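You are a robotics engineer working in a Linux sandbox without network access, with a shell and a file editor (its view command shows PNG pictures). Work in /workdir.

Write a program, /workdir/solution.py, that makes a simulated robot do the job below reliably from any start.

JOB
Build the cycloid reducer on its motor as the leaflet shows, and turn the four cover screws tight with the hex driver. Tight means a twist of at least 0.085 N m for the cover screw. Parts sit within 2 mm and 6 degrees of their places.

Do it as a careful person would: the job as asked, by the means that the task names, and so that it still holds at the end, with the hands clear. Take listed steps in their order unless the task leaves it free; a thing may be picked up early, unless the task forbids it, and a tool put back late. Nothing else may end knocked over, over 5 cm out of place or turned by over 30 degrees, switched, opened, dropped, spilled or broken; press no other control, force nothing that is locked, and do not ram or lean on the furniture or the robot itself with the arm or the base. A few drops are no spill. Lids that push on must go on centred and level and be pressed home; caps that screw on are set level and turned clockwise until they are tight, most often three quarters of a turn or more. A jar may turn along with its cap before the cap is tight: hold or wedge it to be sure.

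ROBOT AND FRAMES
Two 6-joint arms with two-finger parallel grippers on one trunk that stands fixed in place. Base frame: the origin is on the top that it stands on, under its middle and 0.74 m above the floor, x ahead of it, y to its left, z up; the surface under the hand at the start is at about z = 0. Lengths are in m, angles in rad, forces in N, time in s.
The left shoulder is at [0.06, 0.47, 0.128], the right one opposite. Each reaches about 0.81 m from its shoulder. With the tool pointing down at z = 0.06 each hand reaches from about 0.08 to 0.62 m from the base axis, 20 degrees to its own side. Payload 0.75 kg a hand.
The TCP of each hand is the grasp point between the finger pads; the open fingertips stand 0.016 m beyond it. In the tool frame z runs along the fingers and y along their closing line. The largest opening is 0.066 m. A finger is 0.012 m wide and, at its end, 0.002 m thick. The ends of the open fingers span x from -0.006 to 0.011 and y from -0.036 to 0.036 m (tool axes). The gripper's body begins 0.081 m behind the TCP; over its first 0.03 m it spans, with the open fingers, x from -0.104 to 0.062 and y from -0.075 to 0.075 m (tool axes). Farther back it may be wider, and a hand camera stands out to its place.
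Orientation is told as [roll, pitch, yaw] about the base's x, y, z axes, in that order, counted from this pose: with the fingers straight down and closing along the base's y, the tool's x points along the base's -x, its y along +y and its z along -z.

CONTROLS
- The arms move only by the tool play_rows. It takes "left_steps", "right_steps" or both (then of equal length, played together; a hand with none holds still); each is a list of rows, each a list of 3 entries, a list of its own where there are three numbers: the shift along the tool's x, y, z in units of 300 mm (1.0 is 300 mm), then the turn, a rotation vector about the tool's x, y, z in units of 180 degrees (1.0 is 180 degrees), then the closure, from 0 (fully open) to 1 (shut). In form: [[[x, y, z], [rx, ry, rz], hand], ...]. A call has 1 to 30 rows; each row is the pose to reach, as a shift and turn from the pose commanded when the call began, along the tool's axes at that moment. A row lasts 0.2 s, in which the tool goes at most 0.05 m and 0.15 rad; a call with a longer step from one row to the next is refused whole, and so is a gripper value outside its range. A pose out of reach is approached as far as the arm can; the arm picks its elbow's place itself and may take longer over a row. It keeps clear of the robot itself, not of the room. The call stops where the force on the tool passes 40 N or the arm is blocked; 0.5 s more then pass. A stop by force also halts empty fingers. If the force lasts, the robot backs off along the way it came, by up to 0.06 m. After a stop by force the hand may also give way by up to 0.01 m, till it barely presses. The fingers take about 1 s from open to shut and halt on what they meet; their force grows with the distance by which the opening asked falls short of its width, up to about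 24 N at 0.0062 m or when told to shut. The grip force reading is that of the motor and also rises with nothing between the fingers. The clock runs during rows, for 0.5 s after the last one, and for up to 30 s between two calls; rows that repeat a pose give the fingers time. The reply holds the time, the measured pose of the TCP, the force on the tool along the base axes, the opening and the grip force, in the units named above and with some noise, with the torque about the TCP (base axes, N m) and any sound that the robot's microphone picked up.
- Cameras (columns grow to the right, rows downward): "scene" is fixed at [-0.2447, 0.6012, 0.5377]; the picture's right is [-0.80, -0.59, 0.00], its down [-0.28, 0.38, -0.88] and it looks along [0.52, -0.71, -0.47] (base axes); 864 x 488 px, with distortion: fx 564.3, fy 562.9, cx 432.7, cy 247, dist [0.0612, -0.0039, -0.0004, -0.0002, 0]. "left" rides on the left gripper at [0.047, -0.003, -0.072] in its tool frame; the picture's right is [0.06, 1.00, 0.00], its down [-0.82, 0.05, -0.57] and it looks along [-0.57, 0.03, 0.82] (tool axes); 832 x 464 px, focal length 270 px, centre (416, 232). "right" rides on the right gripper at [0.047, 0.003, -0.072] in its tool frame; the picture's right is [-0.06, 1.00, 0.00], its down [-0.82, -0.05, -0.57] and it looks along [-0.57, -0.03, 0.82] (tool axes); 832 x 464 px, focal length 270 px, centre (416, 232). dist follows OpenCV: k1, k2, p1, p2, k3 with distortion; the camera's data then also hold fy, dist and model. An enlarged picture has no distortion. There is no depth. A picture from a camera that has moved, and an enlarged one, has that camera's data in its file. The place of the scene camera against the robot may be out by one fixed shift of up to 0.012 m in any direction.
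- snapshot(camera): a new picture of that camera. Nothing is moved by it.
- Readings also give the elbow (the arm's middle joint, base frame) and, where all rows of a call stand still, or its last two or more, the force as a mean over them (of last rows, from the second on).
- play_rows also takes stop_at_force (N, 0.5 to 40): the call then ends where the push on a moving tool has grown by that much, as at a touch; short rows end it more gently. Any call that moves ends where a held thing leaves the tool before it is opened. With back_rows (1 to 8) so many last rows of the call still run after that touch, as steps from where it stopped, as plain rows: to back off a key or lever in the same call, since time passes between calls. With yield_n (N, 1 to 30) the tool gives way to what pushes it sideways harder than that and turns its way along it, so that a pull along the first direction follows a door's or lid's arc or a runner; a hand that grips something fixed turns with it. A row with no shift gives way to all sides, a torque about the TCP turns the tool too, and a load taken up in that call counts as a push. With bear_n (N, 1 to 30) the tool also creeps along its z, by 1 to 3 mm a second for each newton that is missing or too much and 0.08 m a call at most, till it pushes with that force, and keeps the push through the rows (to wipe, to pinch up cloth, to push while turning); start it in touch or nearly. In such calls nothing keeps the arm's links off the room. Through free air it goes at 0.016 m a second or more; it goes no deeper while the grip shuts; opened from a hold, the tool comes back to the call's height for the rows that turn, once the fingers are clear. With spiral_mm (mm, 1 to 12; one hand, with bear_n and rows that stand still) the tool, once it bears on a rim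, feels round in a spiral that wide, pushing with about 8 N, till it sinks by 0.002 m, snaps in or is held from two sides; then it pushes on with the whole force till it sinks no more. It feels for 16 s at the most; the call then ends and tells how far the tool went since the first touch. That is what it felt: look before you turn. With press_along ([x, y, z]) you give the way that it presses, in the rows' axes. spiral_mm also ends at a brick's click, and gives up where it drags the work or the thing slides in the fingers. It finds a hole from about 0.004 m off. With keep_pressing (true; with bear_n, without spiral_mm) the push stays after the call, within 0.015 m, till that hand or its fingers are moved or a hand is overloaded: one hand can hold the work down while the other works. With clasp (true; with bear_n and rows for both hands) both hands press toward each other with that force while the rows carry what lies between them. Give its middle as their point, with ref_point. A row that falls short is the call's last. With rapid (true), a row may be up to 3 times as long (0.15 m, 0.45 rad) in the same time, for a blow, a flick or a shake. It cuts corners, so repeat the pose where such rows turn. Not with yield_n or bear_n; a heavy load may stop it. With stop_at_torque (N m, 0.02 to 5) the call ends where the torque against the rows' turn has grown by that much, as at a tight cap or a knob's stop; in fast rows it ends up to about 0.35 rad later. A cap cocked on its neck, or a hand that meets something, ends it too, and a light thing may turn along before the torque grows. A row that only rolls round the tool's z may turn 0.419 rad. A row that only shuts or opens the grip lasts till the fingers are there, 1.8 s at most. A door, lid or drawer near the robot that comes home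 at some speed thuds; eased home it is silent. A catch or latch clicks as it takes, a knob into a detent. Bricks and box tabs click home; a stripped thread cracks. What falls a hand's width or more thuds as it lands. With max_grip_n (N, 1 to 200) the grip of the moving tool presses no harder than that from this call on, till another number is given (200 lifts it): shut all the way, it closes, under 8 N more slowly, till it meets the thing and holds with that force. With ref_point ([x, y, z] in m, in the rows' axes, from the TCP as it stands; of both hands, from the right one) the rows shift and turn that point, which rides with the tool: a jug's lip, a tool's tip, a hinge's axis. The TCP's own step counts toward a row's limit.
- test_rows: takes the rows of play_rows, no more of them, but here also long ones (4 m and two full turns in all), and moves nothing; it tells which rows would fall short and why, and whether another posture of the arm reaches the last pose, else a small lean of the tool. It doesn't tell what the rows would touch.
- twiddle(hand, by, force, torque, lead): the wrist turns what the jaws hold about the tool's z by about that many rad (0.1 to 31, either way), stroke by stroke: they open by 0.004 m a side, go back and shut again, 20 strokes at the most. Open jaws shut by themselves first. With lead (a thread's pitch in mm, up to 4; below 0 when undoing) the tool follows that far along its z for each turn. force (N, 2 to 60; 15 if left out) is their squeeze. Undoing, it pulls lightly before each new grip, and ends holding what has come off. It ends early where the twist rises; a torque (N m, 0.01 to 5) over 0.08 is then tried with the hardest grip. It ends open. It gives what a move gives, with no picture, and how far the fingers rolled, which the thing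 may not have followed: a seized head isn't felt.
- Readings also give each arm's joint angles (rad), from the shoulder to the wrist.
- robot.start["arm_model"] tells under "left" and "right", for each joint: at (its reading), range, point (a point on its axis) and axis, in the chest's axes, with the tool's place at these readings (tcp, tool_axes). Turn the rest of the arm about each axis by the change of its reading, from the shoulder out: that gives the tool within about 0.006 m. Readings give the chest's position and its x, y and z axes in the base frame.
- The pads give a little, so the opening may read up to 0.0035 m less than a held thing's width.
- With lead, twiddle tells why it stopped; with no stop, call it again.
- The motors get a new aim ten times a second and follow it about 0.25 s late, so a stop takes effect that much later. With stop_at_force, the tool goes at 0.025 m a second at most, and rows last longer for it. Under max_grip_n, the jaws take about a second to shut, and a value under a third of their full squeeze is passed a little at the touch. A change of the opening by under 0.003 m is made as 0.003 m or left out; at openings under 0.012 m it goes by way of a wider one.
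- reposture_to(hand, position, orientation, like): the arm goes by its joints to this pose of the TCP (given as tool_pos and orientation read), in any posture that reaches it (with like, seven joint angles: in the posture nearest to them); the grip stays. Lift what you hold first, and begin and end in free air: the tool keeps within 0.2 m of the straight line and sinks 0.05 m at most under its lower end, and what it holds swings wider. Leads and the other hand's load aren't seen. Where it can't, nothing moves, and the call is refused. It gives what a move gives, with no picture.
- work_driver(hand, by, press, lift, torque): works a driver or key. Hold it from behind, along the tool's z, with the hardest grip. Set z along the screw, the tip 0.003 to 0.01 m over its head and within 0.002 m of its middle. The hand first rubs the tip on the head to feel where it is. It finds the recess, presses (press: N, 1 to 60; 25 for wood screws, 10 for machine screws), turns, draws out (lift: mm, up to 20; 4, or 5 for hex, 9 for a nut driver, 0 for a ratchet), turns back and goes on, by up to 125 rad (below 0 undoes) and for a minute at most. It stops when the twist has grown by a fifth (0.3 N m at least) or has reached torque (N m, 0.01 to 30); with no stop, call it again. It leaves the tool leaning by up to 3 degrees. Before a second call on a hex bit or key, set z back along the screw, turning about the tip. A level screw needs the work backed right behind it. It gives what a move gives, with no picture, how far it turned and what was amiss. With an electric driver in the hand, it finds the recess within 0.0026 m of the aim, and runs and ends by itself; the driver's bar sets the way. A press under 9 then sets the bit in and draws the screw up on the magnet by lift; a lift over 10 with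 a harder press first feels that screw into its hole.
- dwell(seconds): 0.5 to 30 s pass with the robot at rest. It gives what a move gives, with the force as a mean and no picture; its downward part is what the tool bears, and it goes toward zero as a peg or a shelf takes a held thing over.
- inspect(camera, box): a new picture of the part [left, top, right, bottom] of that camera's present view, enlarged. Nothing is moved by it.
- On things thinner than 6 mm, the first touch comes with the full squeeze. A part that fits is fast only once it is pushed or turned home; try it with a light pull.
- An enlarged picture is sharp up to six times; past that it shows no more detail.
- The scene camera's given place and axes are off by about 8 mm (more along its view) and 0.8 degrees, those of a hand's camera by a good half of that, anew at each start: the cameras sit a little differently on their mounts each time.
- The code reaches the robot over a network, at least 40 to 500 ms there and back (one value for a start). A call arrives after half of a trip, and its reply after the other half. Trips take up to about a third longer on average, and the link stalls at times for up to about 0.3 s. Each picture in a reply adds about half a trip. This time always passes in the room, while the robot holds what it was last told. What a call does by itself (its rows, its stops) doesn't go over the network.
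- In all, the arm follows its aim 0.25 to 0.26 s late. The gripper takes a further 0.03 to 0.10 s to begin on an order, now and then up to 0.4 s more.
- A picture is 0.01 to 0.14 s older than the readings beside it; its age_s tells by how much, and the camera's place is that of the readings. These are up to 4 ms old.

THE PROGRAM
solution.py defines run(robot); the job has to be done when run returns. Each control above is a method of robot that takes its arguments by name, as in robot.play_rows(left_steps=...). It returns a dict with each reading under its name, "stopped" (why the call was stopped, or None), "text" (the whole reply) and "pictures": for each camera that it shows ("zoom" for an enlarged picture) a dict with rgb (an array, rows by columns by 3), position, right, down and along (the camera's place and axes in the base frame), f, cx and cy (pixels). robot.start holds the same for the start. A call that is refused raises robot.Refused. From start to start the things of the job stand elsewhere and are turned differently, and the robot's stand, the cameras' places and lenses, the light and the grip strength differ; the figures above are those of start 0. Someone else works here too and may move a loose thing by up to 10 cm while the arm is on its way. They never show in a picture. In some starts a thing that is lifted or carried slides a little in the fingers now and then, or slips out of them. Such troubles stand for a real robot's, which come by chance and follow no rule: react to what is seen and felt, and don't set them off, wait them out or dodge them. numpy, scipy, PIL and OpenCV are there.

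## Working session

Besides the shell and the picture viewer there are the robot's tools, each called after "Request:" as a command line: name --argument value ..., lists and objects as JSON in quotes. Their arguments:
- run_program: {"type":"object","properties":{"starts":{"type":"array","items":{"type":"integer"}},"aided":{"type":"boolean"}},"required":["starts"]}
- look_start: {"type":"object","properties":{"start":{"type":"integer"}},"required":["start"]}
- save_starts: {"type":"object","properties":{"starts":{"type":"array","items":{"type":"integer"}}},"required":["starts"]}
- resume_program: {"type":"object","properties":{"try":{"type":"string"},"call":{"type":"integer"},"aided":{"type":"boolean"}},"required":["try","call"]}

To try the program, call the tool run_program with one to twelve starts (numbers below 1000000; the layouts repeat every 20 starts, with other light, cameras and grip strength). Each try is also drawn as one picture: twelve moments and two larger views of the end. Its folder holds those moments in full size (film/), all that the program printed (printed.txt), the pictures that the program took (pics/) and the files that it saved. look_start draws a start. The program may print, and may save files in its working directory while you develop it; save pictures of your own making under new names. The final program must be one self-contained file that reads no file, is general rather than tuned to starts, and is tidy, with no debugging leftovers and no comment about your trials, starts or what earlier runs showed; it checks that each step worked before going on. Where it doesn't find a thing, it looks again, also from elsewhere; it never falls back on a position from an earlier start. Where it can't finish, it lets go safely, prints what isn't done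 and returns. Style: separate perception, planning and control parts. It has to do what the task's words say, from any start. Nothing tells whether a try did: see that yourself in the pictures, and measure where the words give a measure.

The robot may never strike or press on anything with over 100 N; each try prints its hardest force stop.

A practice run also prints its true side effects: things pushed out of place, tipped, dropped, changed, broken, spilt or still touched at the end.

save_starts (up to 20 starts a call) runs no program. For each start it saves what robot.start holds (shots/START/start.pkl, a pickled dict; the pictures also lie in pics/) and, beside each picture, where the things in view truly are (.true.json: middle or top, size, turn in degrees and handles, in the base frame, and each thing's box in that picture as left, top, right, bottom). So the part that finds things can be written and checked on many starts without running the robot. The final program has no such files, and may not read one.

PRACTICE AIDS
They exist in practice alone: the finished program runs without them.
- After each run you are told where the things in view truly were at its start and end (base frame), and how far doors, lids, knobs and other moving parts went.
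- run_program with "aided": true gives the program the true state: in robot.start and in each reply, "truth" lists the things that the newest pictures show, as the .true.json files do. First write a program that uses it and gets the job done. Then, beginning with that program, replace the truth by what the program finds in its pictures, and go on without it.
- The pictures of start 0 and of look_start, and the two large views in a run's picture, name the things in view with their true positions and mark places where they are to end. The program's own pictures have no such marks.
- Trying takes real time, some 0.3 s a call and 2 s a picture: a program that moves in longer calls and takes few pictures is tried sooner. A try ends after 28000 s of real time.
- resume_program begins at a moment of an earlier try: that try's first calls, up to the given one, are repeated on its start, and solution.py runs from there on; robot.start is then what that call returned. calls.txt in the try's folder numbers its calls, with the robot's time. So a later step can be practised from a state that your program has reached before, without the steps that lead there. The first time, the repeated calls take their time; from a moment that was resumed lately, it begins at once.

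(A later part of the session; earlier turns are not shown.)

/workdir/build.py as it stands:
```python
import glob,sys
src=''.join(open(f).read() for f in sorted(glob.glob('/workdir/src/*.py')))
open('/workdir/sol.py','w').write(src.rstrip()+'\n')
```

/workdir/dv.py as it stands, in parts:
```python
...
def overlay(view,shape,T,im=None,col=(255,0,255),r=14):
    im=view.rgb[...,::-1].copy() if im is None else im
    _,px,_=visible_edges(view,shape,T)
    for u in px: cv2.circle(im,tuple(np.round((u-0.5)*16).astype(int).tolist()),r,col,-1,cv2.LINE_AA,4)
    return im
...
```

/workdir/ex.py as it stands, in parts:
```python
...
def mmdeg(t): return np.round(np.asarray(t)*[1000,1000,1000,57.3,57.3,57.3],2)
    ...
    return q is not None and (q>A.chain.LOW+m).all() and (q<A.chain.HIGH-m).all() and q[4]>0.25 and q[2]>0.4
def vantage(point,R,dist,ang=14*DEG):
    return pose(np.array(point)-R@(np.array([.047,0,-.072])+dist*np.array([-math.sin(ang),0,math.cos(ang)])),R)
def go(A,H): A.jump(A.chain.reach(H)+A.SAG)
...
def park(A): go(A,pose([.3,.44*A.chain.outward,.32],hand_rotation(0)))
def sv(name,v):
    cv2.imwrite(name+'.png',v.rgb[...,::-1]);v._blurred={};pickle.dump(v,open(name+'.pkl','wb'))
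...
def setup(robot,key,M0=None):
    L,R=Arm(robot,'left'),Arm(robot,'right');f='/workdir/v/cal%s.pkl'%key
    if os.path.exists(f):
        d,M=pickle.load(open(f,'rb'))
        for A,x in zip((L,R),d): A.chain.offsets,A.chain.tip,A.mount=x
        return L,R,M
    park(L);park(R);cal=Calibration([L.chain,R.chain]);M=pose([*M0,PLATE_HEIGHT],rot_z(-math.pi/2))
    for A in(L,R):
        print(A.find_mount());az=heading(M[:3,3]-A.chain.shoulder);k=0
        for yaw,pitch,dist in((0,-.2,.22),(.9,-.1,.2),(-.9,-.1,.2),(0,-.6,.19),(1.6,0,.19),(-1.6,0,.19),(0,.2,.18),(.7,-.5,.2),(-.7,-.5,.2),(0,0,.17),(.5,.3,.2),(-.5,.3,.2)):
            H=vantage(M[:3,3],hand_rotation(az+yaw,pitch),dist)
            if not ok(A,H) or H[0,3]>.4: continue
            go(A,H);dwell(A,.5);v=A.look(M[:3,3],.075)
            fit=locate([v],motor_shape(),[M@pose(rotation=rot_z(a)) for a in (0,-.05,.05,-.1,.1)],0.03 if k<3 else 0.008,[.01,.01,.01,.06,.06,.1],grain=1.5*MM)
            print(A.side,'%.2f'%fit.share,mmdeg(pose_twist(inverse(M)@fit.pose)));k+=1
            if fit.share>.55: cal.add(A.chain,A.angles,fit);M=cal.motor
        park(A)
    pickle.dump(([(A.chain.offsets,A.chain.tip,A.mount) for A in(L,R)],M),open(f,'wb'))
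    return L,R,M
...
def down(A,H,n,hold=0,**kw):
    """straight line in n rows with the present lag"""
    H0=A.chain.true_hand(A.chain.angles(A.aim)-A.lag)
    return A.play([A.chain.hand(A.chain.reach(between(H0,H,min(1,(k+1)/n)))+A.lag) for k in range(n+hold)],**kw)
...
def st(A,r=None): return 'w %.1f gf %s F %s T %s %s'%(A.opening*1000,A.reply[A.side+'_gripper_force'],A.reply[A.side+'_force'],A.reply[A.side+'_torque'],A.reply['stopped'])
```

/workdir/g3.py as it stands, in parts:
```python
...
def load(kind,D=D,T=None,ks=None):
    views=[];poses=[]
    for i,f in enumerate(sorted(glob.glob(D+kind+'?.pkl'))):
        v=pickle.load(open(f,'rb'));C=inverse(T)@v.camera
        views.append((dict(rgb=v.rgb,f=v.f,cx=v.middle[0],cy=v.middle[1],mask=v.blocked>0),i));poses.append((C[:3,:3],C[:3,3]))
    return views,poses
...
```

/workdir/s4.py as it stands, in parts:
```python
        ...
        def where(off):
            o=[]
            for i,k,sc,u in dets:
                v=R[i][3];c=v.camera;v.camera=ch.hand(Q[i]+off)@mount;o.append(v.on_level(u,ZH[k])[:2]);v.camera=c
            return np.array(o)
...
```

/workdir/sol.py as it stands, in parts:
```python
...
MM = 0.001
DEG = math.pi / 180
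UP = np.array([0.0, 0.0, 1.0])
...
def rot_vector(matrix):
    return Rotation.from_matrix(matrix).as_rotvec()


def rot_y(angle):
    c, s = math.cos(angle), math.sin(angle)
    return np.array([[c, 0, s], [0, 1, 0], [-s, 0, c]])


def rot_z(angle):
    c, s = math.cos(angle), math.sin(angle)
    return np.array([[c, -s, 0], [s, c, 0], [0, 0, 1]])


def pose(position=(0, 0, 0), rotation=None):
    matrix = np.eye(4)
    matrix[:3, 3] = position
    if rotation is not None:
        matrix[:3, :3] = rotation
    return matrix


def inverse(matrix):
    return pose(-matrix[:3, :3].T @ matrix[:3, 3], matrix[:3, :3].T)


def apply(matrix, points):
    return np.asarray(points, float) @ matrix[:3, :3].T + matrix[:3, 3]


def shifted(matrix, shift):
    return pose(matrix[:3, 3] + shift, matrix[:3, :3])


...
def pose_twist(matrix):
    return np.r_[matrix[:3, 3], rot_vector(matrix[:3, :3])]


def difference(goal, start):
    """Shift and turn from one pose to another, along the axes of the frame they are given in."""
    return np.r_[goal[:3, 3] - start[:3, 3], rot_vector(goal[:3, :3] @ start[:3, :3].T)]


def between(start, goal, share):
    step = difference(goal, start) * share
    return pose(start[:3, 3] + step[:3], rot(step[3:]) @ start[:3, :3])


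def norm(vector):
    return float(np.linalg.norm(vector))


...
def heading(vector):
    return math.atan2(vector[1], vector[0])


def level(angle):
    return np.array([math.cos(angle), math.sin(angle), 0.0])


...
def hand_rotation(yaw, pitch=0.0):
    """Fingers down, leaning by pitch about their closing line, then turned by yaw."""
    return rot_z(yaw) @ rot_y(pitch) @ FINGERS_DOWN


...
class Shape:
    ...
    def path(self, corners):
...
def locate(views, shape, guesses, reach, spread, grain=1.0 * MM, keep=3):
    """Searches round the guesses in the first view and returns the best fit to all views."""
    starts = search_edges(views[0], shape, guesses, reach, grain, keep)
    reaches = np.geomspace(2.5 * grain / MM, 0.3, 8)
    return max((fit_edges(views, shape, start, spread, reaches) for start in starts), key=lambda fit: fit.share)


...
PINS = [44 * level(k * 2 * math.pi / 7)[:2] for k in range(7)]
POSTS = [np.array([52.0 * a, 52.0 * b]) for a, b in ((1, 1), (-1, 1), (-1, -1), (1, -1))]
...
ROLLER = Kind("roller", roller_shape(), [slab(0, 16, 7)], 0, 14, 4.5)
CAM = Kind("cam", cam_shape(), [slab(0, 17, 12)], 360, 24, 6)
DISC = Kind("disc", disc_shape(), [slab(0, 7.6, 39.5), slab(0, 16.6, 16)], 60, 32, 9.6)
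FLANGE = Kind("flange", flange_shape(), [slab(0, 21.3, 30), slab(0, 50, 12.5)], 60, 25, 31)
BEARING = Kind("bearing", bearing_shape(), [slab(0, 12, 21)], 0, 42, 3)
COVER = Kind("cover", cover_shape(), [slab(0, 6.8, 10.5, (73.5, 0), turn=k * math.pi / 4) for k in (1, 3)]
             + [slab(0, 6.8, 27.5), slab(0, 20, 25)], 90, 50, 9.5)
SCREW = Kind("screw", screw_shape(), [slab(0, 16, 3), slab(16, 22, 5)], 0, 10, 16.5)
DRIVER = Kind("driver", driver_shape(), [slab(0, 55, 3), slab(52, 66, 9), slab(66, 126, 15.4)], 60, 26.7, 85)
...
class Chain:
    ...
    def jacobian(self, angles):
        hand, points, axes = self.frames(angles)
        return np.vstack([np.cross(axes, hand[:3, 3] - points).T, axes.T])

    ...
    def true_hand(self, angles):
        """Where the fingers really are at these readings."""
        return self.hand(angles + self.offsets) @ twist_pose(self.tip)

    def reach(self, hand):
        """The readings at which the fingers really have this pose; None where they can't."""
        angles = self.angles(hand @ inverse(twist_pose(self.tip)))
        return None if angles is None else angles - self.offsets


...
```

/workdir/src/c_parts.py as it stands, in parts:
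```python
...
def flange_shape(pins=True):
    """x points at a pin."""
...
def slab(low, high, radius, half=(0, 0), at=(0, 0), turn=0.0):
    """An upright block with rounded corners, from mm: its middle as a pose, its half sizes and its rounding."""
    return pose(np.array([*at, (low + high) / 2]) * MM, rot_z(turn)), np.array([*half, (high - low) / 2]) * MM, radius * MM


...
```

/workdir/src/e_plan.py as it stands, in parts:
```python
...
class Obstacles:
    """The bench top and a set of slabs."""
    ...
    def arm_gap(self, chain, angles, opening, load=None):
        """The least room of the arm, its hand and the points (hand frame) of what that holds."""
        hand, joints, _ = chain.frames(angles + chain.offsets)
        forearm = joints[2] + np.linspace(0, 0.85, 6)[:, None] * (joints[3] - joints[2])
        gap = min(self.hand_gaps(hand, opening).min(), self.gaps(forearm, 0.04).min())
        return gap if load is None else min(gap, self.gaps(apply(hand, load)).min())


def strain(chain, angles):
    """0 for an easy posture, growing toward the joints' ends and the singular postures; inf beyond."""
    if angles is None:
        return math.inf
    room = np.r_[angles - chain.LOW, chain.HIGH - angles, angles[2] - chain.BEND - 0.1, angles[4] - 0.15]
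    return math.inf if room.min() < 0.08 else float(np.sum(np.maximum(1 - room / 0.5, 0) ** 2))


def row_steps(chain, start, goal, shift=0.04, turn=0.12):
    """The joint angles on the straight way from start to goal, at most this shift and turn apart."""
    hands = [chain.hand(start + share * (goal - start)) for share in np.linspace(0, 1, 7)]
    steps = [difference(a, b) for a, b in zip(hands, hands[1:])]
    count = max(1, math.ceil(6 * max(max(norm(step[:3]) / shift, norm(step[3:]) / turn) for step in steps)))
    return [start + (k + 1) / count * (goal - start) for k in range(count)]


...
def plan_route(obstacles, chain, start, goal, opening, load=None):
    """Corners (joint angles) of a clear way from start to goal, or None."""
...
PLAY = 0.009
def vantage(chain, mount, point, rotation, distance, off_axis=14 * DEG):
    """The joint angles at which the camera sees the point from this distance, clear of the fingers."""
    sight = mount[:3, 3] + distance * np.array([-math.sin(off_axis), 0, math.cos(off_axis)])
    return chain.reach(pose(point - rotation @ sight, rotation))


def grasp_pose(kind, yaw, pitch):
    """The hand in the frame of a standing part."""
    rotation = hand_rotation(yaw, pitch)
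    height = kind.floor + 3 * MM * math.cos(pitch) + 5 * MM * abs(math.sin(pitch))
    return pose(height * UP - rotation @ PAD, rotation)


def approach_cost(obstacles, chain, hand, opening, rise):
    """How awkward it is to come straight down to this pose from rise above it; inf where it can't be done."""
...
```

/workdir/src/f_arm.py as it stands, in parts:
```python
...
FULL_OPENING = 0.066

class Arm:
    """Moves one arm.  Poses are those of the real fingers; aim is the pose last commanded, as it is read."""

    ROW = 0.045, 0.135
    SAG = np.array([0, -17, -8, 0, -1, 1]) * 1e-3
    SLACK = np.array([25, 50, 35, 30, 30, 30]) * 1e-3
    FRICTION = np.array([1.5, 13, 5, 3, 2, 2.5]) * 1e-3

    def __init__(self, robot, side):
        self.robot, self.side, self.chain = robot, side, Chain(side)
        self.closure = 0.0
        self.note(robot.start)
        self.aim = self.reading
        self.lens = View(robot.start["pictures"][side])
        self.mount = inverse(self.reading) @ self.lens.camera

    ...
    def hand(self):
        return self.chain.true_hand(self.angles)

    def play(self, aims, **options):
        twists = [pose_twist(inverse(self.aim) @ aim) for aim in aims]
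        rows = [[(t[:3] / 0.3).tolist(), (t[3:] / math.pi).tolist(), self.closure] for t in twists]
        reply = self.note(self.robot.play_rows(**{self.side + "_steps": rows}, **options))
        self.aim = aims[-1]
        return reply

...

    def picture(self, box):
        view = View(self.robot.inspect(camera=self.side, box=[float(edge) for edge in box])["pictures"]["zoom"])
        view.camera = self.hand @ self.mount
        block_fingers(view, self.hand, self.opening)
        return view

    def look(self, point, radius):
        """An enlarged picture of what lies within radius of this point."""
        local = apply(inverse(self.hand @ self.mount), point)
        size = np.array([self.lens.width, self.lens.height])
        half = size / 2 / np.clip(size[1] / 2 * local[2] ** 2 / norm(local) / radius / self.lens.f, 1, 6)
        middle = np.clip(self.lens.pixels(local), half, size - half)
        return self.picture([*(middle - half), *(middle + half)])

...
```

```bash
cd /workdir; cat > src/e_scene.py <<'E'
# ======================================================================================
# Planning: what stands where
# ======================================================================================

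MOTOR_SLABS = ([slab(-60, -49, 2, (84, 64)), slab(-49, 0, 8, (55, 55)), slab(0, 16, 5), slab(0, 27, 3)]
               + [slab(0, 21, 3, at=at) for at in PINS] + [slab(0, 29, 9, at=at) for at in POSTS])
RACK_SLABS = [slab(0, 15, 0, (80, 11.5)), slab(0, 6, 0, (93, 11.5))]
STAND_SLABS = [slab(0, 45, 0, (18, 18)), slab(0, 6, 0, (31, 18))]
LEAFLET_SLABS = [(pose([0.094, 0, 0.121], rot_y(28.5 * DEG)), np.array([0.025, 0.214, 0.154]), 0.0),
                 slab(0, 120, 0, (60, 214), (135, 0))]
ROBOT_SLABS = [slab(0, 42, 48), slab(0, 100, 35), (pose([-0.093, 0, 0.4], rot_y(-0.3)), np.array([0, 0, 0.33]), 0.019),
               slab(0, 22, 104, at=(60, 470)), slab(0, 22, 104, at=(60, -470)),
               slab(0, 160, 58, at=(60, 470)), slab(0, 160, 58, at=(60, -470))]


def placed(slabs, placement):
    return [(placement @ middle, half, radius) for middle, half, radius in slabs]


class Thing:
    def __init__(self, kind, placement):
        self.kind, self.pose, self.seated = kind, placement, False

    @property
    def middle(self):
        return apply(self.pose, self.kind.middle)


class Scene:
    """The fixtures, by name, and the loose and the fitted parts."""

    SLABS = {"motor": MOTOR_SLABS, "rack": RACK_SLABS, "stand": STAND_SLABS, "leaflet": LEAFLET_SLABS}

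    def __init__(self):
        self.fixtures, self.things = {}, []

    def obstacles(self, without=None, also=()):
        slabs = ROBOT_SLABS + list(also)
        for name, placement in self.fixtures.items():
            slabs += placed(self.SLABS[name], placement)
        for thing in self.things:
            if thing is not without:
                slabs += placed(thing.kind.slabs, thing.pose)
        return Obstacles(slabs)


E
mv src/e_plan.py src/e1_plan.py; mv src/e_scene.py src/e2_scene.py
python3 - <<'E'
s=open('/workdir/src/f_arm.py').read()
s=s.replace('''    def picture(self, box):''','''    def follow(self, postures, **options):
        """Commands these joint angles row by row, in as few calls as will do."""
        while postures:
            aims = []
            for angles in postures[:30]:
                aims.append(self.chain.hand(angles))
                if norm(difference(aims[-1], self.aim)[3:]) > 2.6:
                    break
            self.play(aims, **options)
            postures = postures[len(aims):]

    def travel(self, obstacles, goal, load=None):
        """Goes to these joint angles round the obstacles."""
        corners = plan_route(obstacles, self.chain, self.angles, goal, self.opening, load)
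        if corners is None:
            raise Trouble("no clear way for the %s arm" % self.side)
        postures = [self.chain.angles(self.aim)]
        for corner in corners:
            postures += row_steps(self.chain, postures[-1], corner + self.SAG) + [corner + self.SAG]
        self.follow(postures[1:])
        self.lag = self.SAG

    def settle(self, hand):
        """Eases into a pose from above, so that every joint has taken up its slack for the way down."""
        goal = self.chain.reach(hand)
        rates = np.linalg.solve(self.chain.jacobian(goal), [0, 0, -1, 0, 0, 0])
        signs = np.where(np.abs(rates) > 0.3, np.sign(rates), 1)
        self.lag = self.SAG + signs * self.FRICTION
        postures = row_steps(self.chain, self.chain.angles(self.aim), goal + self.lag - signs * self.SLACK)
        self.follow(postures + [goal + self.lag - signs * self.SLACK * share for share in (1, 1, 1, 0.6, 0.3, 0.12, 0.04, 0)])

    @property
    def sought(self):
        """The pose that the present command is meant to give."""
        return self.chain.true_hand(self.chain.angles(self.aim) - self.lag)

    def glide(self, hand, step=0.03, turn=0.1, **options):
        """Goes straight to a pose, by at most this shift and turn a row."""
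        start = self.sought
        way = difference(hand, start)
        count = max(1, math.ceil(max(norm(way[:3]) / step, norm(way[3:]) / turn) - 1e-6))
        self.follow([self.chain.reach(between(start, hand, (k + 1) / count)) + self.lag for k in range(count)], **options)

    def grip(self, opening, **options):
        self.closure = float(np.clip(1 - opening / FULL_OPENING, 0, 1))
        self.play([self.aim], **options)

    def picture(self, box):''')
s=s.replace('''        self.aim = self.reading
''','''        self.aim, self.lag = self.reading, self.SAG
''').replace('''class Arm:''','''class Trouble(Exception):
    """A step did not go as planned."""


class Arm:''')
open('/workdir/src/f_arm.py','w').write(s)
E
python3 build.py
cat >> ex.py <<'E'
KINDS={k.name:k for k in(ROLLER,CAM,DISC,FLANGE,BEARING,COVER,SCREW,DRIVER)}
def lying(xy,yaw):
    R=rot_z(yaw)@rot_y(81*DEG);return pose(np.array([*xy,.0042])-R@[0,0,.011],R)
def scene1(M):
    S=Scene();S.fixtures=dict(motor=M,rack=pose([.149,-.156,0],rot_z(math.pi/2)),stand=pose([.2353,-.1572,0],rot_z(math.pi/2)),leaflet=pose([.427,.053,0]))
    for k,x,y,a in[('roller',.106,.341,0),('roller',.3,.196,0),('roller',.121,.119,0),('roller',.175,.146,0),('roller',.389,.178,0),('roller',.285,-.041,0),('roller',.39,.3,0),('cam',.129,.072,150),('disc',.037,.204,-143),('flange',.221,.356,86),('bearing',.353,-.18,0),('cover',.37,-.313,-113)]:
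        S.things.append(Thing(KINDS[k],pose([x+.001,y-.002,0],rot_z(a*DEG))))
    S.things.append(Thing(DRIVER,pose([.2353,-.1572,.004])))
    for x,y,a in((.093,-.04,-166),(.196,-.077,-14),(.171,-.219,-72),(.378,.037,63)): S.things.append(Thing(SCREW,lying((x+.001,y-.002),(a-90)*DEG)))
    return S
def plan(S,arms,t,target,rise):
    O=S.obstacles(t);own=Obstacles(placed(t.kind.slabs[:-1] or [slab(-9,-8,1)],np.eye(4)));best=(math.inf,);k=t.kind;w=k.width+PLAY;ys=np.arange(24)*15*DEG;per=max(1,round(k.period/(15*DEG)))
    for A in arms:
        for p in np.array([0,-12,12,-24,24,-36,36])*DEG:
            if .8*abs(p)>best[0]: continue
            G=[grasp_pose(k,y,p) for y in ys]
            a=np.array([approach_cost(O,A.chain,t.pose@g,w,.04) for g in G])
            if a.min()==math.inf: continue
            b=np.array([approach_cost(O,A.chain,target@g,w,rise) for g in G])
            for i in range(24):
                for j in range(i%per,24,per):
                    dq=0 if a[i]+b[j]==math.inf else .05*norm(A.chain.reach(t.pose@G[i])-A.chain.reach(target@G[j]))
                    c=a[i]+b[j]+.8*abs(p)+dq
                    if c<best[0]: best=(c,A,G[i],ys[j]-ys[i],p)
    return best
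def fitpart(A,k,T,yaws=(0,),reach=.008,spread=(.005,.005,.003,.003,.003,.1),name=None,shape=None):
    v=A.look(apply(T,k.middle),k.size+.006);shape=shape or k.shape;spread=list(spread)
    if not k.period: spread[5]=.001
    f=locate([v],shape,[T@pose(rotation=rot_z(a)) for a in yaws],reach,spread,grain=.6*MM if k.size<.025 else 1.2*MM)
    if name:
        from dv import overlay
        cv2.imwrite(name+'_o.png',overlay(v,shape,f.pose));sv(name,v)
    return f
def observe(S,A,t,R0,tilt=0,name=None,**kw):
    O=S.obstacles();best=(math.inf,None);d=.13+1.2*t.kind.size
    for y in np.arange(24)*15*DEG:
        for p in ((-.75,-.6,-.45,1.1,.95) if tilt else (0,-.2,.2,-.4,.4)):
            R=hand_rotation(y,p);q=vantage(A.chain,A.mount,t.middle,R,d);c=strain(A.chain,q)+.3*norm(rot_vector(R@R0.T))
            if c<best[0] and O.arm_gap(A.chain,q,A.opening)>.015: best=(c,q)
    A.travel(O,best[1]);return fitpart(A,t.kind,t.pose,name=name,**kw)
def transfer(S,arms,t,target,entry,name,rise=None):
    k=t.kind;rise=rise or entry+.03
    c,A,G,turn,p=plan(S,arms,t,target,rise);print(name,A.side,'cost %.2f pitch %.0f'%(c,p/DEG))
    for B in arms:
        if B is not A and abs(B.hand[1,3])<.4: B.travel(S.obstacles(),B.chain.reach(pose([.3,.44*B.chain.outward,.32],hand_rotation(0))))
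    A.grip(FULL_OPENING)
    f=observe(S,A,t,(t.pose@G)[:3,:3],k is FLANGE,name=name+'_a',yaws=np.arange(-2,3)*.1 if k.period else(0,));print('  seen %.2f'%f.share,mmdeg(difference(f.pose,t.pose)));t.pose=f.pose
    H=t.pose@G;A.travel(S.obstacles(),A.chain.reach(shifted(H,.04*UP)))
    f=fitpart(A,k,t.pose,name=name+'_b',reach=.003,spread=(.003,.003,.002,.003,.003,.003 if k is FLANGE else .05),shape=flange_shape(False) if k is FLANGE else None);print('  near %.2f'%f.share,mmdeg(difference(f.pose,t.pose)));t.pose=f.pose
    H=t.pose@G;A.grip(k.width+PLAY);A.settle(shifted(H,(k.height-k.floor+.004)*UP));A.glide(H,.004);print('  at',mmdeg(difference(A.hand,H)))
    A.grip(0);print('  shut',mmdeg(difference(A.hand,H)),st(A));held=inverse(A.hand)@t.pose
    A.glide(shifted(H,.04*UP));target=target@pose(rotation=rot_z(turn))
    def check(n):
        f=fitpart(A,k,A.hand@held,name=n,reach=.003,spread=(.003,.003,.003,.05,.05,.002 if k is FLANGE else .05),shape=flange_shape(False) if k is FLANGE else None);h=inverse(A.hand)@f.pose;print('  held %.2f'%f.share,mmdeg(pose_twist(inverse(held)@h)));return h
    held=check(name+'_c');A.travel(S.obstacles(t),A.chain.reach(shifted(target,rise*UP)@inverse(held)),apply(held,k.points));held=check(None)
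    at=lambda z:shifted(target,z*UP)@inverse(held)
    A.settle(at(entry+.004));z=entry+.004;print('  over',mmdeg(difference(A.hand,at(z))))
    while z>-.005:
        z-=.005;A.glide(at(z),.0025);e=difference(A.hand,at(0));print('   z %.0f'%(z*1000),mmdeg(e),A.reply[A.side+'_force'])
        if e[2]-z>.008: break
    held=check(name+'_d');A.glide(shifted(A.sought,(e[2]-z)*UP));A.grip(k.width+PLAY);A.glide(shifted(A.sought,.04*UP));t.pose=target
    f=fitpart(A,k,target,name=name+'_e',reach=.002,spread=(.001,.001,.005,.02,.02,.05),shape=flange_shape(False) if k is FLANGE else None);print('  end %.2f'%f.share,mmdeg(pose_twist(inverse(M0[0])@f.pose)),mmdeg(difference(f.pose,target)))
    return f.pose
M0=[None]
E
cat > solution.py <<'E'
import sys
sys.path.insert(0,'/workdir')
from ex import *
def run(robot):
    L,R,M=setup(robot,1,(.27,.07));park(R);park(L);S=scene1(M);M0[0]=M;T=S.things
    for i,k in enumerate((0,1,2,3,4,5,6)): transfer(S,(L,R),T[i],M@pose([*PINS[k]*MM,0]),.021,'roller%d'%i)
    cam=transfer(S,(L,R),T[7],M@pose([.003,0,0]),.027,'cam')
    transfer(S,(L,R),T[8],M@pose([.003,0,0],rot_z(30*DEG)),.021,'disc')
    transfer(S,(L,R),T[9],M@pose([0,0,.0005],rot_z(30*DEG)),.021,'flange')
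    transfer(S,(L,R),T[10],M@pose([0,0,.022]),.029,'bearing')
    transfer(S,(L,R),T[11],M@pose([0,0,.026]),.025,'cover')
    park(R);park(L)
E
```

```text
(no output)
```

Request:
run_program --starts '[1]'

```text
start 1: the program crashed; ended at 3 s after 3 calls; force stops 0; side effects: none; picture: runs/015_start1/film.png
truly, at the start (base frame, m): ring roller middle [0.106, 0.341, 0.008], turned -65.0 degrees; ring roller middle [0.3, 0.196, 0.008], turned 143.0 degrees; ring roller middle [0.121, 0.119, 0.008], turned 72.0 degrees; ring roller middle [0.175, 0.146, 0.008], turned -127.0 degrees; ring roller middle [0.389, 0.178, 0.008], turned 81.0 degrees; ring roller middle [0.285, -0.041, 0.008], turned -165.0 degrees; ring roller middle [0.39, 0.3, 0.008], turned 36.0 degrees; eccentric cam middle [0.129, 0.072, 0.009], turned 150.0 degrees; cycloid disc middle [0.037, 0.204, 0.009], turned -173.0 degrees; output flange middle [0.221, 0.356, 0.025], turned 56.0 degrees; output bearing middle [0.353, -0.18, 0.006], turned 85.0 degrees; reducer cover middle [0.37, -0.313, 0.01], turned -113.0 degrees; cover screw middle [0.093, -0.04, 0.004], turned -166.0 degrees; cover screw middle [0.196, -0.077, 0.004], turned -14.0 degrees; cover screw middle [0.171, -0.219, 0.004], turned -72.0 degrees; cover screw middle [0.378, 0.037, 0.004], turned 63.0 degrees
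truly, at the end (base frame, m): ring roller middle [0.106, 0.341, 0.008], turned -65.0 degrees; ring roller middle [0.3, 0.196, 0.008], turned 143.0 degrees; ring roller middle [0.121, 0.119, 0.008], turned 72.0 degrees; ring roller middle [0.175, 0.146, 0.008], turned -127.0 degrees; ring roller middle [0.389, 0.178, 0.008], turned 81.0 degrees; ring roller middle [0.285, -0.041, 0.008], turned -165.0 degrees; ring roller middle [0.39, 0.3, 0.008], turned 36.0 degrees; eccentric cam middle [0.129, 0.072, 0.009], turned 150.0 degrees; cycloid disc middle [0.037, 0.204, 0.009], turned -173.0 degrees; output flange middle [0.221, 0.356, 0.025], turned 56.0 degrees; output bearing middle [0.353, -0.18, 0.006], turned 85.0 degrees; reducer cover middle [0.37, -0.313, 0.01], turned -113.0 degrees; cover screw middle [0.093, -0.04, 0.004], turned -166.0 degrees; cover screw middle [0.196, -0.077, 0.004], turned -14.0 degrees; cover screw middle [0.171, -0.219, 0.004], turned -72.0 degrees; cover screw middle [0.378, 0.037, 0.004], turned 63.0 degrees
roller0 left cost 0.20 pitch 0
Traceback (most recent call last):
  File "solution.py", line 6, in run
    for i,k in enumerate((0,1,2,3,4,5,6)): transfer(S,(L,R),T[i],M@pose([*PINS[k]*MM,0]),.021,'roller%d'%i)
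                                           ~~~~~~~~^^^^^^^^^^^^^^^^^^^^^^^^^^^^^^^^^^^^^^^^^^^^^^^^^^^^^^^^
  File "/workdir/ex.py", line 113, in transfer
    f=observe(S,A,t,(t.pose@G)[:3,:3],k is FLANGE,name=name+'_a',yaws=np.arange(-2,3)*.1 if k.period else(0,));print('  seen %.2f'%f.share,mmdeg(difference(f.pose,t.pose)));t.pose=f.pose
  File "/workdir/ex.py", line 104, in observe
    R=hand_rotation(y,p);q=vantage(A.chain,A.mount,t.middle,R,d);c=strain(A.chain,q)+.3*norm(rot_vector(R@R0.T))
                           ~~~~~~~^^^^^^^^^^^^^^^^^^^^^^^^^^^^^^
TypeError: vantage() takes from 3 to 4 positional arguments but 5 were given
```

```bash
cd /workdir; sed -i 's/^def vantage(point,R/def vant(point,R/; s/H=vantage(M/H=vant(M/' ex.py; echo ok
```

```text
ok
```

Request:
run_program --starts '[1]'

```text
start 1: the program ran to its end; ended at 299 s after 249 calls; force stops 0; side effects: none; picture: runs/016_start1/film.png
truly, at the start (base frame, m): ring roller middle [0.106, 0.341, 0.008], turned -65.0 degrees; ring roller middle [0.3, 0.196, 0.008], turned 143.0 degrees; ring roller middle [0.121, 0.119, 0.008], turned 72.0 degrees; ring roller middle [0.175, 0.146, 0.008], turned -127.0 degrees; ring roller middle [0.389, 0.178, 0.008], turned 81.0 degrees; ring roller middle [0.285, -0.041, 0.008], turned -165.0 degrees; ring roller middle [0.39, 0.3, 0.008], turned 36.0 degrees; eccentric cam middle [0.129, 0.072, 0.009], turned 150.0 degrees; cycloid disc middle [0.037, 0.204, 0.009], turned -173.0 degrees; output flange middle [0.221, 0.356, 0.025], turned 56.0 degrees; output bearing middle [0.353, -0.18, 0.006], turned 85.0 degrees; reducer cover middle [0.37, -0.313, 0.01], turned -113.0 degrees; cover screw middle [0.093, -0.04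, 0.004], turned -166.0 degrees; cover screw middle [0.196, -0.077, 0.004], turned -14.0 degrees; cover screw middle [0.171, -0.219, 0.004], turned -72.0 degrees; cover screw middle [0.378, 0.037, 0.004], turned 63.0 degrees
truly, at the end (base frame, m): ring roller middle [0.106, 0.341, 0.008], turned -65.0 degrees; ring roller middle [0.3, 0.196, 0.008], turned 143.0 degrees; ring roller middle [0.121, 0.119, 0.008], turned 72.0 degrees; ring roller middle [0.175, 0.146, 0.008], turned -127.0 degrees; ring roller middle [0.389, 0.178, 0.008], turned 81.0 degrees; ring roller middle [0.283, -0.041, 0.008], turned -165.0 degrees; ring roller middle [0.39, 0.3, 0.008], turned 36.0 degrees; eccentric cam middle [0.129, 0.072, 0.009], turned 150.0 degrees; cycloid disc middle [0.037, 0.204, 0.009], turned -173.0 degrees; output flange middle [0.257, 0.08, 0.091], turned 35.0 degrees; output bearing middle [0.312, 0.073, 0.066], turned 29.0 degrees; reducer cover middle [0.266, 0.083, 0.115], turned -65.0 degrees; cover screw middle [0.093, -0.04, 0.004], turned -166.0 degrees; cover screw middle [0.196, -0.077, 0.004], turned -14.0 degrees; cover screw middle [0.171, -0.219, 0.004], turned -72.0 degrees; cover screw middle [0.378, 0.037, 0.004], turned 63.0 degrees
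  14.   -0.3  -0.06 -0.05]
  shut [-0.75 -1.5  13.51 -0.35  0.14  0.07] w 0.0 gf 18.8 F [-0.2, -1.6, 4.0] T [0.27, -0.08, -0.07] None
  held 0.14 [-2.55  1.04 -2.52 -0.53  0.68 -0.07]
  held 0.12 [-4.65  1.99  3.22  1.58  1.61  2.23]
  over [-0.16 -1.11 12.97 -0.03 -0.13  0.17]
   z 20 [-0.46 -1.11 32.67 -0.03 -0.13  0.23] [1.5, -1.4, 3.5]
  held 0.07 [-0.94  4.22 -0.51 -0.24 -0.04  2.61]
  end 0.03 [  6.1    2.62  -3.04  -0.37  -0.14 -29.86] [ 2.6  -3.12 -3.04 -0.03  0.39  0.15]
flange left cost 0.07 pitch 0
  seen 0.63 [ 2.44 -0.4   0.09 -0.3   0.03 -0.48]
  near 0.88 [-0.08  0.33 -0.12 -0.02 -0.07 -0.  ]
  at [ 0.71 -0.77 14.23 -0.23 -0.63  0.16]
  shut [-0.16 -1.24 13.73 -0.5  -0.32  0.11] w 23.6 gf 33.2 F [-1.0, 0.5, 4.8] T [0.1, -0.18, -0.05] None
  held 0.81 [-0.38  0.23  0.25 -0.09  0.18 -0.  ]
  held 0.86 [ 0.04  0.02 -0.06  0.02 -0.03 -0.  ]
  over [ 0.26 -0.31 12.68 -0.06 -0.03  0.25]
   z 20 [-0.04 -0.8  31.57  0.09  0.04  0.15] [0.5, 0.6, 1.7]
  held 0.83 [-0.02  0.   -0.01  0.01  0.05 -0.  ]
  end 0.18 [  0.09   2.51  -0.2    0.74  -0.89 149.96] [ 2.51 -0.11 -0.7   0.35 -0.78 -0.05]
bearing right cost 0.26 pitch -12
  seen 0.76 [-1.46  0.49 -1.83 -0.03  0.13  0.  ]
  near 0.76 [-0.34  0.17  0.04 -0.05  0.13  0.  ]
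  at [ 0.49  1.18  1.18  0.21  0.08 -0.22]
  shut [ 0.46  1.19  0.68  0.37  0.03 -0.19] w 40.5 gf 33.4 F [1.0, 2.1, 7.1] T [-0.37, 0.13, -0.04] None
  held 0.78 [-0.43  0.69  0.46  0.05 -0.23  0.  ]
  held 0.78 [ 0.01 -0.02 -0.01  0.03 -0.06  0.  ]
  over [ 3.08 -0.76  2.93  0.34 -0.32 -0.53]
   z 28 [ 3.56 -0.17 34.91  0.54 -0.31 -0.49] [4.0, 7.0, 16.0]
   z 23 [ 3.84  0.74 34.79  1.07 -0.45 -0.43] [3.5, 6.7, 18.3]
  held 0.79 [-0.33  0.07  0.77  1.95  1.02 -0.  ]
  end 0.09 [  0.49  -2.11  22.32   0.39   0.05 120.01] [-2.11 -0.47  0.32  0.3  -0.13  0.  ]
cover right cost 0.31 pitch -12
  seen 0.60 [-1.87 -0.83 -1.08 -0.11 -0.02 -0.8 ]
  near 0.61 [-0.91  0.8  -0.2  -0.02  0.02 -0.01]
  at [ 1.09  1.56  1.34  0.09 -0.21  0.22]
  shut [ 1.17  1.57  1.02  0.22 -0.19  0.31] w 50.8 gf 32.4 F [-0.1, 0.9, 7.0] T [-0.29, 0.15, 0.06] None
  held 0.63 [-0.65 -0.34  0.25  0.18  0.51  0.58]
  held 0.58 [-0.1   0.09 -0.05  0.   -0.12 -0.06]
  over [-1.58  0.09  0.17 -0.2   0.02  0.14]
   z 24 [-1.99  0.49 28.75  0.26 -0.01  0.1 ] [5.6, 16.1, 8.4]
   z 19 [-2.51  1.3  28.64  0.85 -0.25  0.27] [5.1, 12.5, 9.8]
  held 0.56 [-0.23 -0.24  0.84 -0.37  2.21  1.82]
  end 0.22 [-1.41 -2.87 21.93 -0.79 -1.02 -0.26] [-2.85  1.43 -4.07 -1.01  0.8  -0.26]
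```

```bash
cd /workdir; head -24 runs/016_start1/printed.txt | cut -c1-150; python3 -c "
import pickle
d,M=pickle.load(open('v/cal1.pkl','rb'))
for x in d: print(x[0]*57.3,x[1]*1000,x[2][:3,3])"; head -12 runs/016_start1/calls.txt | cut -c1-200
```

```text
roller0 left cost 0.20 pitch 0
  seen 0.97 [ 1.85  1.58  0.08 -0.02 -0.   -0.  ]
  near 0.97 [-0.04 -0.16 -0.26  0.   -0.03  0.  ]
  at [-0.53 -2.27 13.98 -0.42 -0.08  0.08]
  shut [-0.62 -1.87 13.48 -0.31 -0.03  0.08] w 0.0 gf 23.1 F [-0.2, -0.3, 2.6] T [0.08, 0.08, 0.01] None
  held 0.26 [-3.47  0.55 -3.36  1.   -0.2   0.  ]
  held 0.16 [-2.22 -6.16  0.95 -4.66 -0.39  0.03]
  over [ 0.14 -0.81  9.9   0.15  0.13  0.08]
   z 20 [-0.46 -0.01 29.38  0.4   0.26  0.09] [2.5, -4.8, 4.1]
  held 0.19 [-5.32  2.02 -0.18  1.89 -2.04  0.01]
  end 0.13 [45.74  0.93 -4.58  0.13  0.08 90.01] [ 0.91 -1.75 -4.58  0.14 -0.03  0.  ]
roller1 left cost 0.05 pitch 0
  seen 0.96 [ 0.04  0.2  -0.   -0.01 -0.02 -0.  ]
  near 0.95 [ 0.09 -0.07 -0.02  0.   -0.02  0.  ]
  at [-0.28 -0.61 14.14 -0.24 -0.21 -0.03]
  shut [-0.48 -0.8  13.84 -0.24 -0.21  0.09] w 0.0 gf 25.4 F [1.1, -0.8, 4.6] T [0.17, 0.23, 0.05] None
  held 0.48 [-0.39 -0.8  -3.3  -1.52 -4.16  0.01]
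  held 0.00 [-2.13 -2.24 -0.49  1.24 -4.05  0.  ]
  over [ 0.43  0.21 11.    0.03 -0.01  0.02]
   z 20 [ 0.53 -0.39 32.    0.03 -0.01  0.03] [2.9, -3.0, 4.2]
  held 0.20 [ 1.98  3.59 -0.91 -1.71 -0.85 -0.01]
  end 0.12 [28.57 35.   -5.35  0.18  0.42 75.01] [ 0.58 -1.15 -5.35  0.41  0.1   0.  ]
roller2 left cost 0.04 pitch 0
  seen 0.95 [ 0.17  1.6   0.12 -0.04 -0.01 -0.  ]
[ 0.36352718 -0.060746    0.12201536  0.41351558 -1.36630253  2.81535876] [-0.08077135  0.06446579 -0.58674786  3.30803958 -1.55017988 -0.19192836] [ 0.03915064 -0.00167355 -0.06839166]
[ 0.35900606  0.14683882  0.09361606 -1.75626667  0.21630371 -1.48095044] [-0.09282882  0.32350886 -0.23721181  1.50670716 -3.2009149  -0.10095921] [ 0.04817204  0.00598774 -0.0693915 ]
1 0.9 s reposture_to
2 1.8 s reposture_to
3 2.8 s play_rows
4 5.3 s play_rows
5 5.4 s inspect
6 6.5 s play_rows
7 6.5 s inspect
8 8.0 s play_rows
9 10.4 s play_rows
10 11.3 s play_rows
11 12.3 s play_rows
12 13.3 s play_rows
```

```bash
cd /workdir; cat >> ex.py <<'E'
_play=Arm.play
def play(s,aims,**kw):
    r=_play(s,aims,**kw);x=[l for l in r['text'].split('\n') if not l.startswith(('time','left_','right_','chest','left joints','right joints'))]
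    if x: print('   TEXT',x,'err',mmdeg(difference(s.reading,s.aim)),s.reading[:3,3]*1000)
    return r
Arm.play=play
E
cat > solution.py <<'E'
import sys
sys.path.insert(0,'/workdir')
from ex import *
def run(robot):
    L,R,M=setup(robot,1,(.27,.07));park(R);park(L);S=scene1(M);M0[0]=M;T=S.things
    transfer(S,(L,R),T[0],M@pose([*PINS[0]*MM,0]),.021,'roller0');park(L)
    # self-collision map
    A=L
    for z in(.02,.06,.12):
      for name,c,az in(('base',(.06,.47),-1.2),('pole',(0,0),1.2),('pole',(0,0),0.)):
       for yaw in(0,math.pi/2,math.pi-.3):
        out=''
        for r in np.arange(.04,.22,.015):
            P=np.array([*c,z])+r*level(az);H=pose(P,hand_rotation(heading(P-A.chain.shoulder)+yaw));q=A.chain.angles(H)
            if q is None or (q<A.chain.LOW).any() or (q>A.chain.HIGH).any(): out+='J';continue
            rows=[]
            for h in(shifted(H,.12*UP),H):
                t=pose_twist(inverse(A.aim)@h);rows.append([(t[:3]/.3).tolist(),(t[3:]/math.pi).tolist(),0.])
            tx=robot.test_rows(left_steps=rows)['text'];good='every row' in tx;out+='.' if good else 'x'
            if not good: last=tx
        print(name,az,z,round(yaw,1),out)
    print(last[:600])
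E
```

```text
(no output)
```

Request:
run_program --starts '[1]'

```text
start 1: the program ran to its end; ended at 45 s after 347 calls; force stops 0; side effects: none; picture: runs/017_start1/film.png
truly, at the start (base frame, m): ring roller middle [0.106, 0.341, 0.008], turned -65.0 degrees; ring roller middle [0.3, 0.196, 0.008], turned 143.0 degrees; ring roller middle [0.121, 0.119, 0.008], turned 72.0 degrees; ring roller middle [0.175, 0.146, 0.008], turned -127.0 degrees; ring roller middle [0.389, 0.178, 0.008], turned 81.0 degrees; ring roller middle [0.285, -0.041, 0.008], turned -165.0 degrees; ring roller middle [0.39, 0.3, 0.008], turned 36.0 degrees; eccentric cam middle [0.129, 0.072, 0.009], turned 150.0 degrees; cycloid disc middle [0.037, 0.204, 0.009], turned -173.0 degrees; output flange middle [0.221, 0.356, 0.025], turned 56.0 degrees; output bearing middle [0.353, -0.18, 0.006], turned 85.0 degrees; reducer cover middle [0.37, -0.313, 0.01], turned -113.0 degrees; cover screw middle [0.093, -0.04, 0.004], turned -166.0 degrees; cover screw middle [0.196, -0.077, 0.004], turned -14.0 degrees; cover screw middle [0.171, -0.219, 0.004], turned -72.0 degrees; cover screw middle [0.378, 0.037, 0.004], turned 63.0 degrees
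truly, at the end (base frame, m): ring roller middle [0.106, 0.341, 0.008], turned -65.0 degrees; ring roller middle [0.3, 0.196, 0.008], turned 143.0 degrees; ring roller middle [0.121, 0.119, 0.008], turned 72.0 degrees; ring roller middle [0.175, 0.146, 0.008], turned -127.0 degrees; ring roller middle [0.389, 0.178, 0.008], turned 81.0 degrees; ring roller middle [0.285, -0.041, 0.008], turned -165.0 degrees; ring roller middle [0.39, 0.3, 0.008], turned 36.0 degrees; eccentric cam middle [0.129, 0.072, 0.009], turned 150.0 degrees; cycloid disc middle [0.037, 0.204, 0.009], turned -173.0 degrees; output flange middle [0.221, 0.356, 0.025], turned 56.0 degrees; output bearing middle [0.353, -0.18, 0.006], turned 85.0 degrees; reducer cover middle [0.37, -0.313, 0.01], turned -113.0 degrees; cover screw middle [0.093, -0.04, 0.004], turned -166.0 degrees; cover screw middle [0.196, -0.077, 0.004], turned -14.0 degrees; cover screw middle [0.171, -0.219, 0.004], turned -72.0 degrees; cover screw middle [0.378, 0.037, 0.004], turned 63.0 degrees
roller0 left cost 0.20 pitch 0
  seen 0.97 [ 1.75  1.45 -0.33 -0.03 -0.01 -0.  ]
  near 0.98 [ 0.38  0.02  0.12  0.   -0.02  0.  ]
   TEXT ["left hand out of reach, approached as far as the arm can: row 2 (row 2: the arm would meet the robot's body; short by 0.004 m and 0.0 rad)"] err [-0.53  0.03 12.11  0.11 -0.13 -0.01] [110.6 340.1  34.4]
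  at [-0.45 -2.32 13.31 -0.48 -0.18  0.2 ]
  shut [-0.55 -2.12 13.11 -0.38 -0.13  0.2 ] w 0.0 gf 23.4 F [0.1, -0.4, 2.1] T [-0.02, 0.05, 0.01] None
  held 0.32 [-0.88  2.24 -1.87  0.82 -3.22 -0.  ]
  held 0.14 [-1.87 -2.49  1.17 -0.77  0.09  0.  ]
  over [ 0.63 -1.28 11.    0.12 -0.23 -0.09]
   z 20 [-0.16  0.13 29.28  0.37 -0.1  -0.15] [2.9, -5.0, 4.8]
  held 0.10 [ 0.69 -2.64  0.71 -0.58 -0.35  0.  ]
  end 0.14 [45.8   0.65 -4.19  0.33  0.33 90.01] [ 0.64 -1.81 -4.19  0.42 -0.    0.  ]
base -1.2 0.02 0 xxxxxxx.....
base -1.2 0.02 1.6 xxxxxxxx....
base -1.2 0.02 2.8 xxxxxxxx....
pole 1.2 0.02 0 xxxxx.......
pole 1.2 0.02 1.6 xxxxx.......
pole 1.2 0.02 2.8 xxxx........
pole 0.0 0.02 0 xxxx........
pole 0.0 0.02 1.6 xxx.........
pole 0.0 0.02 2.8 xxxx........
base -1.2 0.06 0 xxxxxx......
base -1.2 0.06 1.6 xxxxxxx.....
base -1.2 0.06 2.8 xxxxxx......
pole 1.2 0.06 0 xx..........
pole 1.2 0.06 1.6 xxx.........
pole 1.2 0.06 2.8 xxx.........
pole 0.0 0.06 0 xxx.........
pole 0.0 0.06 1.6 xx..........
pole 0.0 0.06 2.8 xxx.........
base -1.2 0.12 0 xxx.........
base -1.2 0.12 1.6 xxx.........
base -1.2 0.12 2.8 xxx.........
pole 1.2 0.12 0 x...........
pole 1.2 0.12 1.6 x...........
pole 1.2 0.12 2.8 ............
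pole 0.0 0.12 0 xx..........
pole 0.0 0.12 1.6 x...........
pole 0.0 0.12 2.8 xx..........
left hand would fall short: row 2 (row 2: the arm would meet the robot's body; short by 0.016 m and 0.0 rad; no clear posture reaches the last pose from here; it does with the tool turned by [-0.227, -0.122, 0.0] rad about the base axes)
```

```bash
cd /workdir
cat > solution.py <<'E'
import sys,re
sys.path.insert(0,'/workdir')
from ex import *
def run(robot):
    L,R,M=setup(robot,1,(.27,.07));park(R);park(L);A=L;rng=np.random.default_rng(0);out=[]
    go(A,pose([.25,.2,.2],hand_rotation(-1)))
    def test(H,w):
        t=pose_twist(inverse(A.aim)@H);return robot.test_rows(left_steps=[[(t[:3]/.3).tolist(),(t[3:]/math.pi).tolist(),1-w/.066]])['text']
    for w in(.066,.02):
      A.grip(w)
      for name,c,azs in(('base',(.06,.47),(-1.7,0)),('pole',(0,0),(-.3,1.8))):
        n=0
        while n<22:
            az=rng.uniform(*azs);z=.021 if n<16 else rng.uniform(.03,.25);yaw=rng.uniform(-3.14,3.14);p=rng.choice([0,0,-.3,-.6,.3,.6]);Rh=hand_rotation(yaw,p)
            f=lambda r:pose(np.array([*c,z])+r*level(az),Rh)
            if max(strain(A.chain,A.chain.angles(f(r))) for r in(.24,.17,.11))>1.5 or 'every' not in test(f(.24),w): continue
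            lo,hi=.02,.24
            for k in range(7):
                m=(lo+hi)/2;tx=test(f(m),w)
                if 'every' in tx: hi=m
                else: lo=m;last=tx
            n+=1;out.append((name,w,f(hi),hi,az,z,yaw,p,last))
    pickle.dump(out,open('/workdir/v/guard.pkl','wb'))
E
python3 - <<'E'
import pickle,numpy as np
for n in range(20):
    res,T=pickle.load(open('/workdir/v/sv%d.pkl'%n,'rb'))[:2]
    o=[]
    for k,t in T:
        x,y=t['centre'][:2];a=np.hypot(x,y);b=np.hypot(x-.06,abs(y)-.47)
        if a<.125:o.append('%s pole %.3f (%.2f,%.2f)'%(k[0],a,x,y))
        if b<.17:o.append('%s base %.3f (%.2f,%.2f)'%(k[0],b,x,y))
    print(n,o)
E
```

```text
0 []
1 ['roller base 0.137 (0.11,0.34)', 'screw pole 0.101 (0.09,-0.04)']
2 []
3 ['screw pole 0.091 (0.07,0.06)']
4 ['screw base 0.130 (0.09,-0.34)']
5 []
6 []
7 ['roller pole 0.109 (0.10,0.03)']
8 ['roller pole 0.083 (0.02,0.08)', 'screw base 0.152 (0.07,-0.32)']
9 ['screw base 0.144 (0.17,-0.38)']
10 ['roller pole 0.078 (0.08,-0.01)']
11 ['screw base 0.144 (0.12,-0.34)']
12 ['screw base 0.152 (0.16,-0.36)']
13 ['screw pole 0.111 (0.11,0.01)', 'screw pole 0.111 (0.10,-0.04)']
14 []
15 ['roller pole 0.102 (0.10,-0.02)', 'screw base 0.129 (0.06,-0.34)']
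16 ['roller base 0.146 (0.21,0.47)']
17 ['roller pole 0.091 (0.07,0.06)', 'flange pole 0.115 (0.10,-0.05)']
18 ['roller base 0.154 (0.13,0.33)']
19 []
```

Request:
run_program --starts '[1]'

```text
start 1: the program ran to its end; ended at 48 s after 715 calls; force stops 0; side effects: none; picture: runs/018_start1/film.png
truly, at the start (base frame, m): ring roller middle [0.106, 0.341, 0.008], turned -65.0 degrees; ring roller middle [0.3, 0.196, 0.008], turned 143.0 degrees; ring roller middle [0.121, 0.119, 0.008], turned 72.0 degrees; ring roller middle [0.175, 0.146, 0.008], turned -127.0 degrees; ring roller middle [0.389, 0.178, 0.008], turned 81.0 degrees; ring roller middle [0.285, -0.041, 0.008], turned -165.0 degrees; ring roller middle [0.39, 0.3, 0.008], turned 36.0 degrees; eccentric cam middle [0.129, 0.072, 0.009], turned 150.0 degrees; cycloid disc middle [0.037, 0.204, 0.009], turned -173.0 degrees; output flange middle [0.221, 0.356, 0.025], turned 56.0 degrees; output bearing middle [0.353, -0.18, 0.006], turned 85.0 degrees; reducer cover middle [0.37, -0.313, 0.01], turned -113.0 degrees; cover screw middle [0.093, -0.04, 0.004], turned -166.0 degrees; cover screw middle [0.196, -0.077, 0.004], turned -14.0 degrees; cover screw middle [0.171, -0.219, 0.004], turned -72.0 degrees; cover screw middle [0.378, 0.037, 0.004], turned 63.0 degrees
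truly, at the end (base frame, m): ring roller middle [0.106, 0.341, 0.008], turned -65.0 degrees; ring roller middle [0.3, 0.196, 0.008], turned 143.0 degrees; ring roller middle [0.121, 0.119, 0.008], turned 72.0 degrees; ring roller middle [0.175, 0.146, 0.008], turned -127.0 degrees; ring roller middle [0.389, 0.178, 0.008], turned 81.0 degrees; ring roller middle [0.285, -0.041, 0.008], turned -165.0 degrees; ring roller middle [0.39, 0.3, 0.008], turned 36.0 degrees; eccentric cam middle [0.129, 0.072, 0.009], turned 150.0 degrees; cycloid disc middle [0.037, 0.204, 0.009], turned -173.0 degrees; output flange middle [0.221, 0.356, 0.025], turned 56.0 degrees; output bearing middle [0.353, -0.18, 0.006], turned 85.0 degrees; reducer cover middle [0.37, -0.313, 0.01], turned -113.0 degrees; cover screw middle [0.093, -0.04, 0.004], turned -166.0 degrees; cover screw middle [0.196, -0.077, 0.004], turned -14.0 degrees; cover screw middle [0.171, -0.219, 0.004], turned -72.0 degrees; cover screw middle [0.378, 0.037, 0.004], turned 63.0 degrees
```

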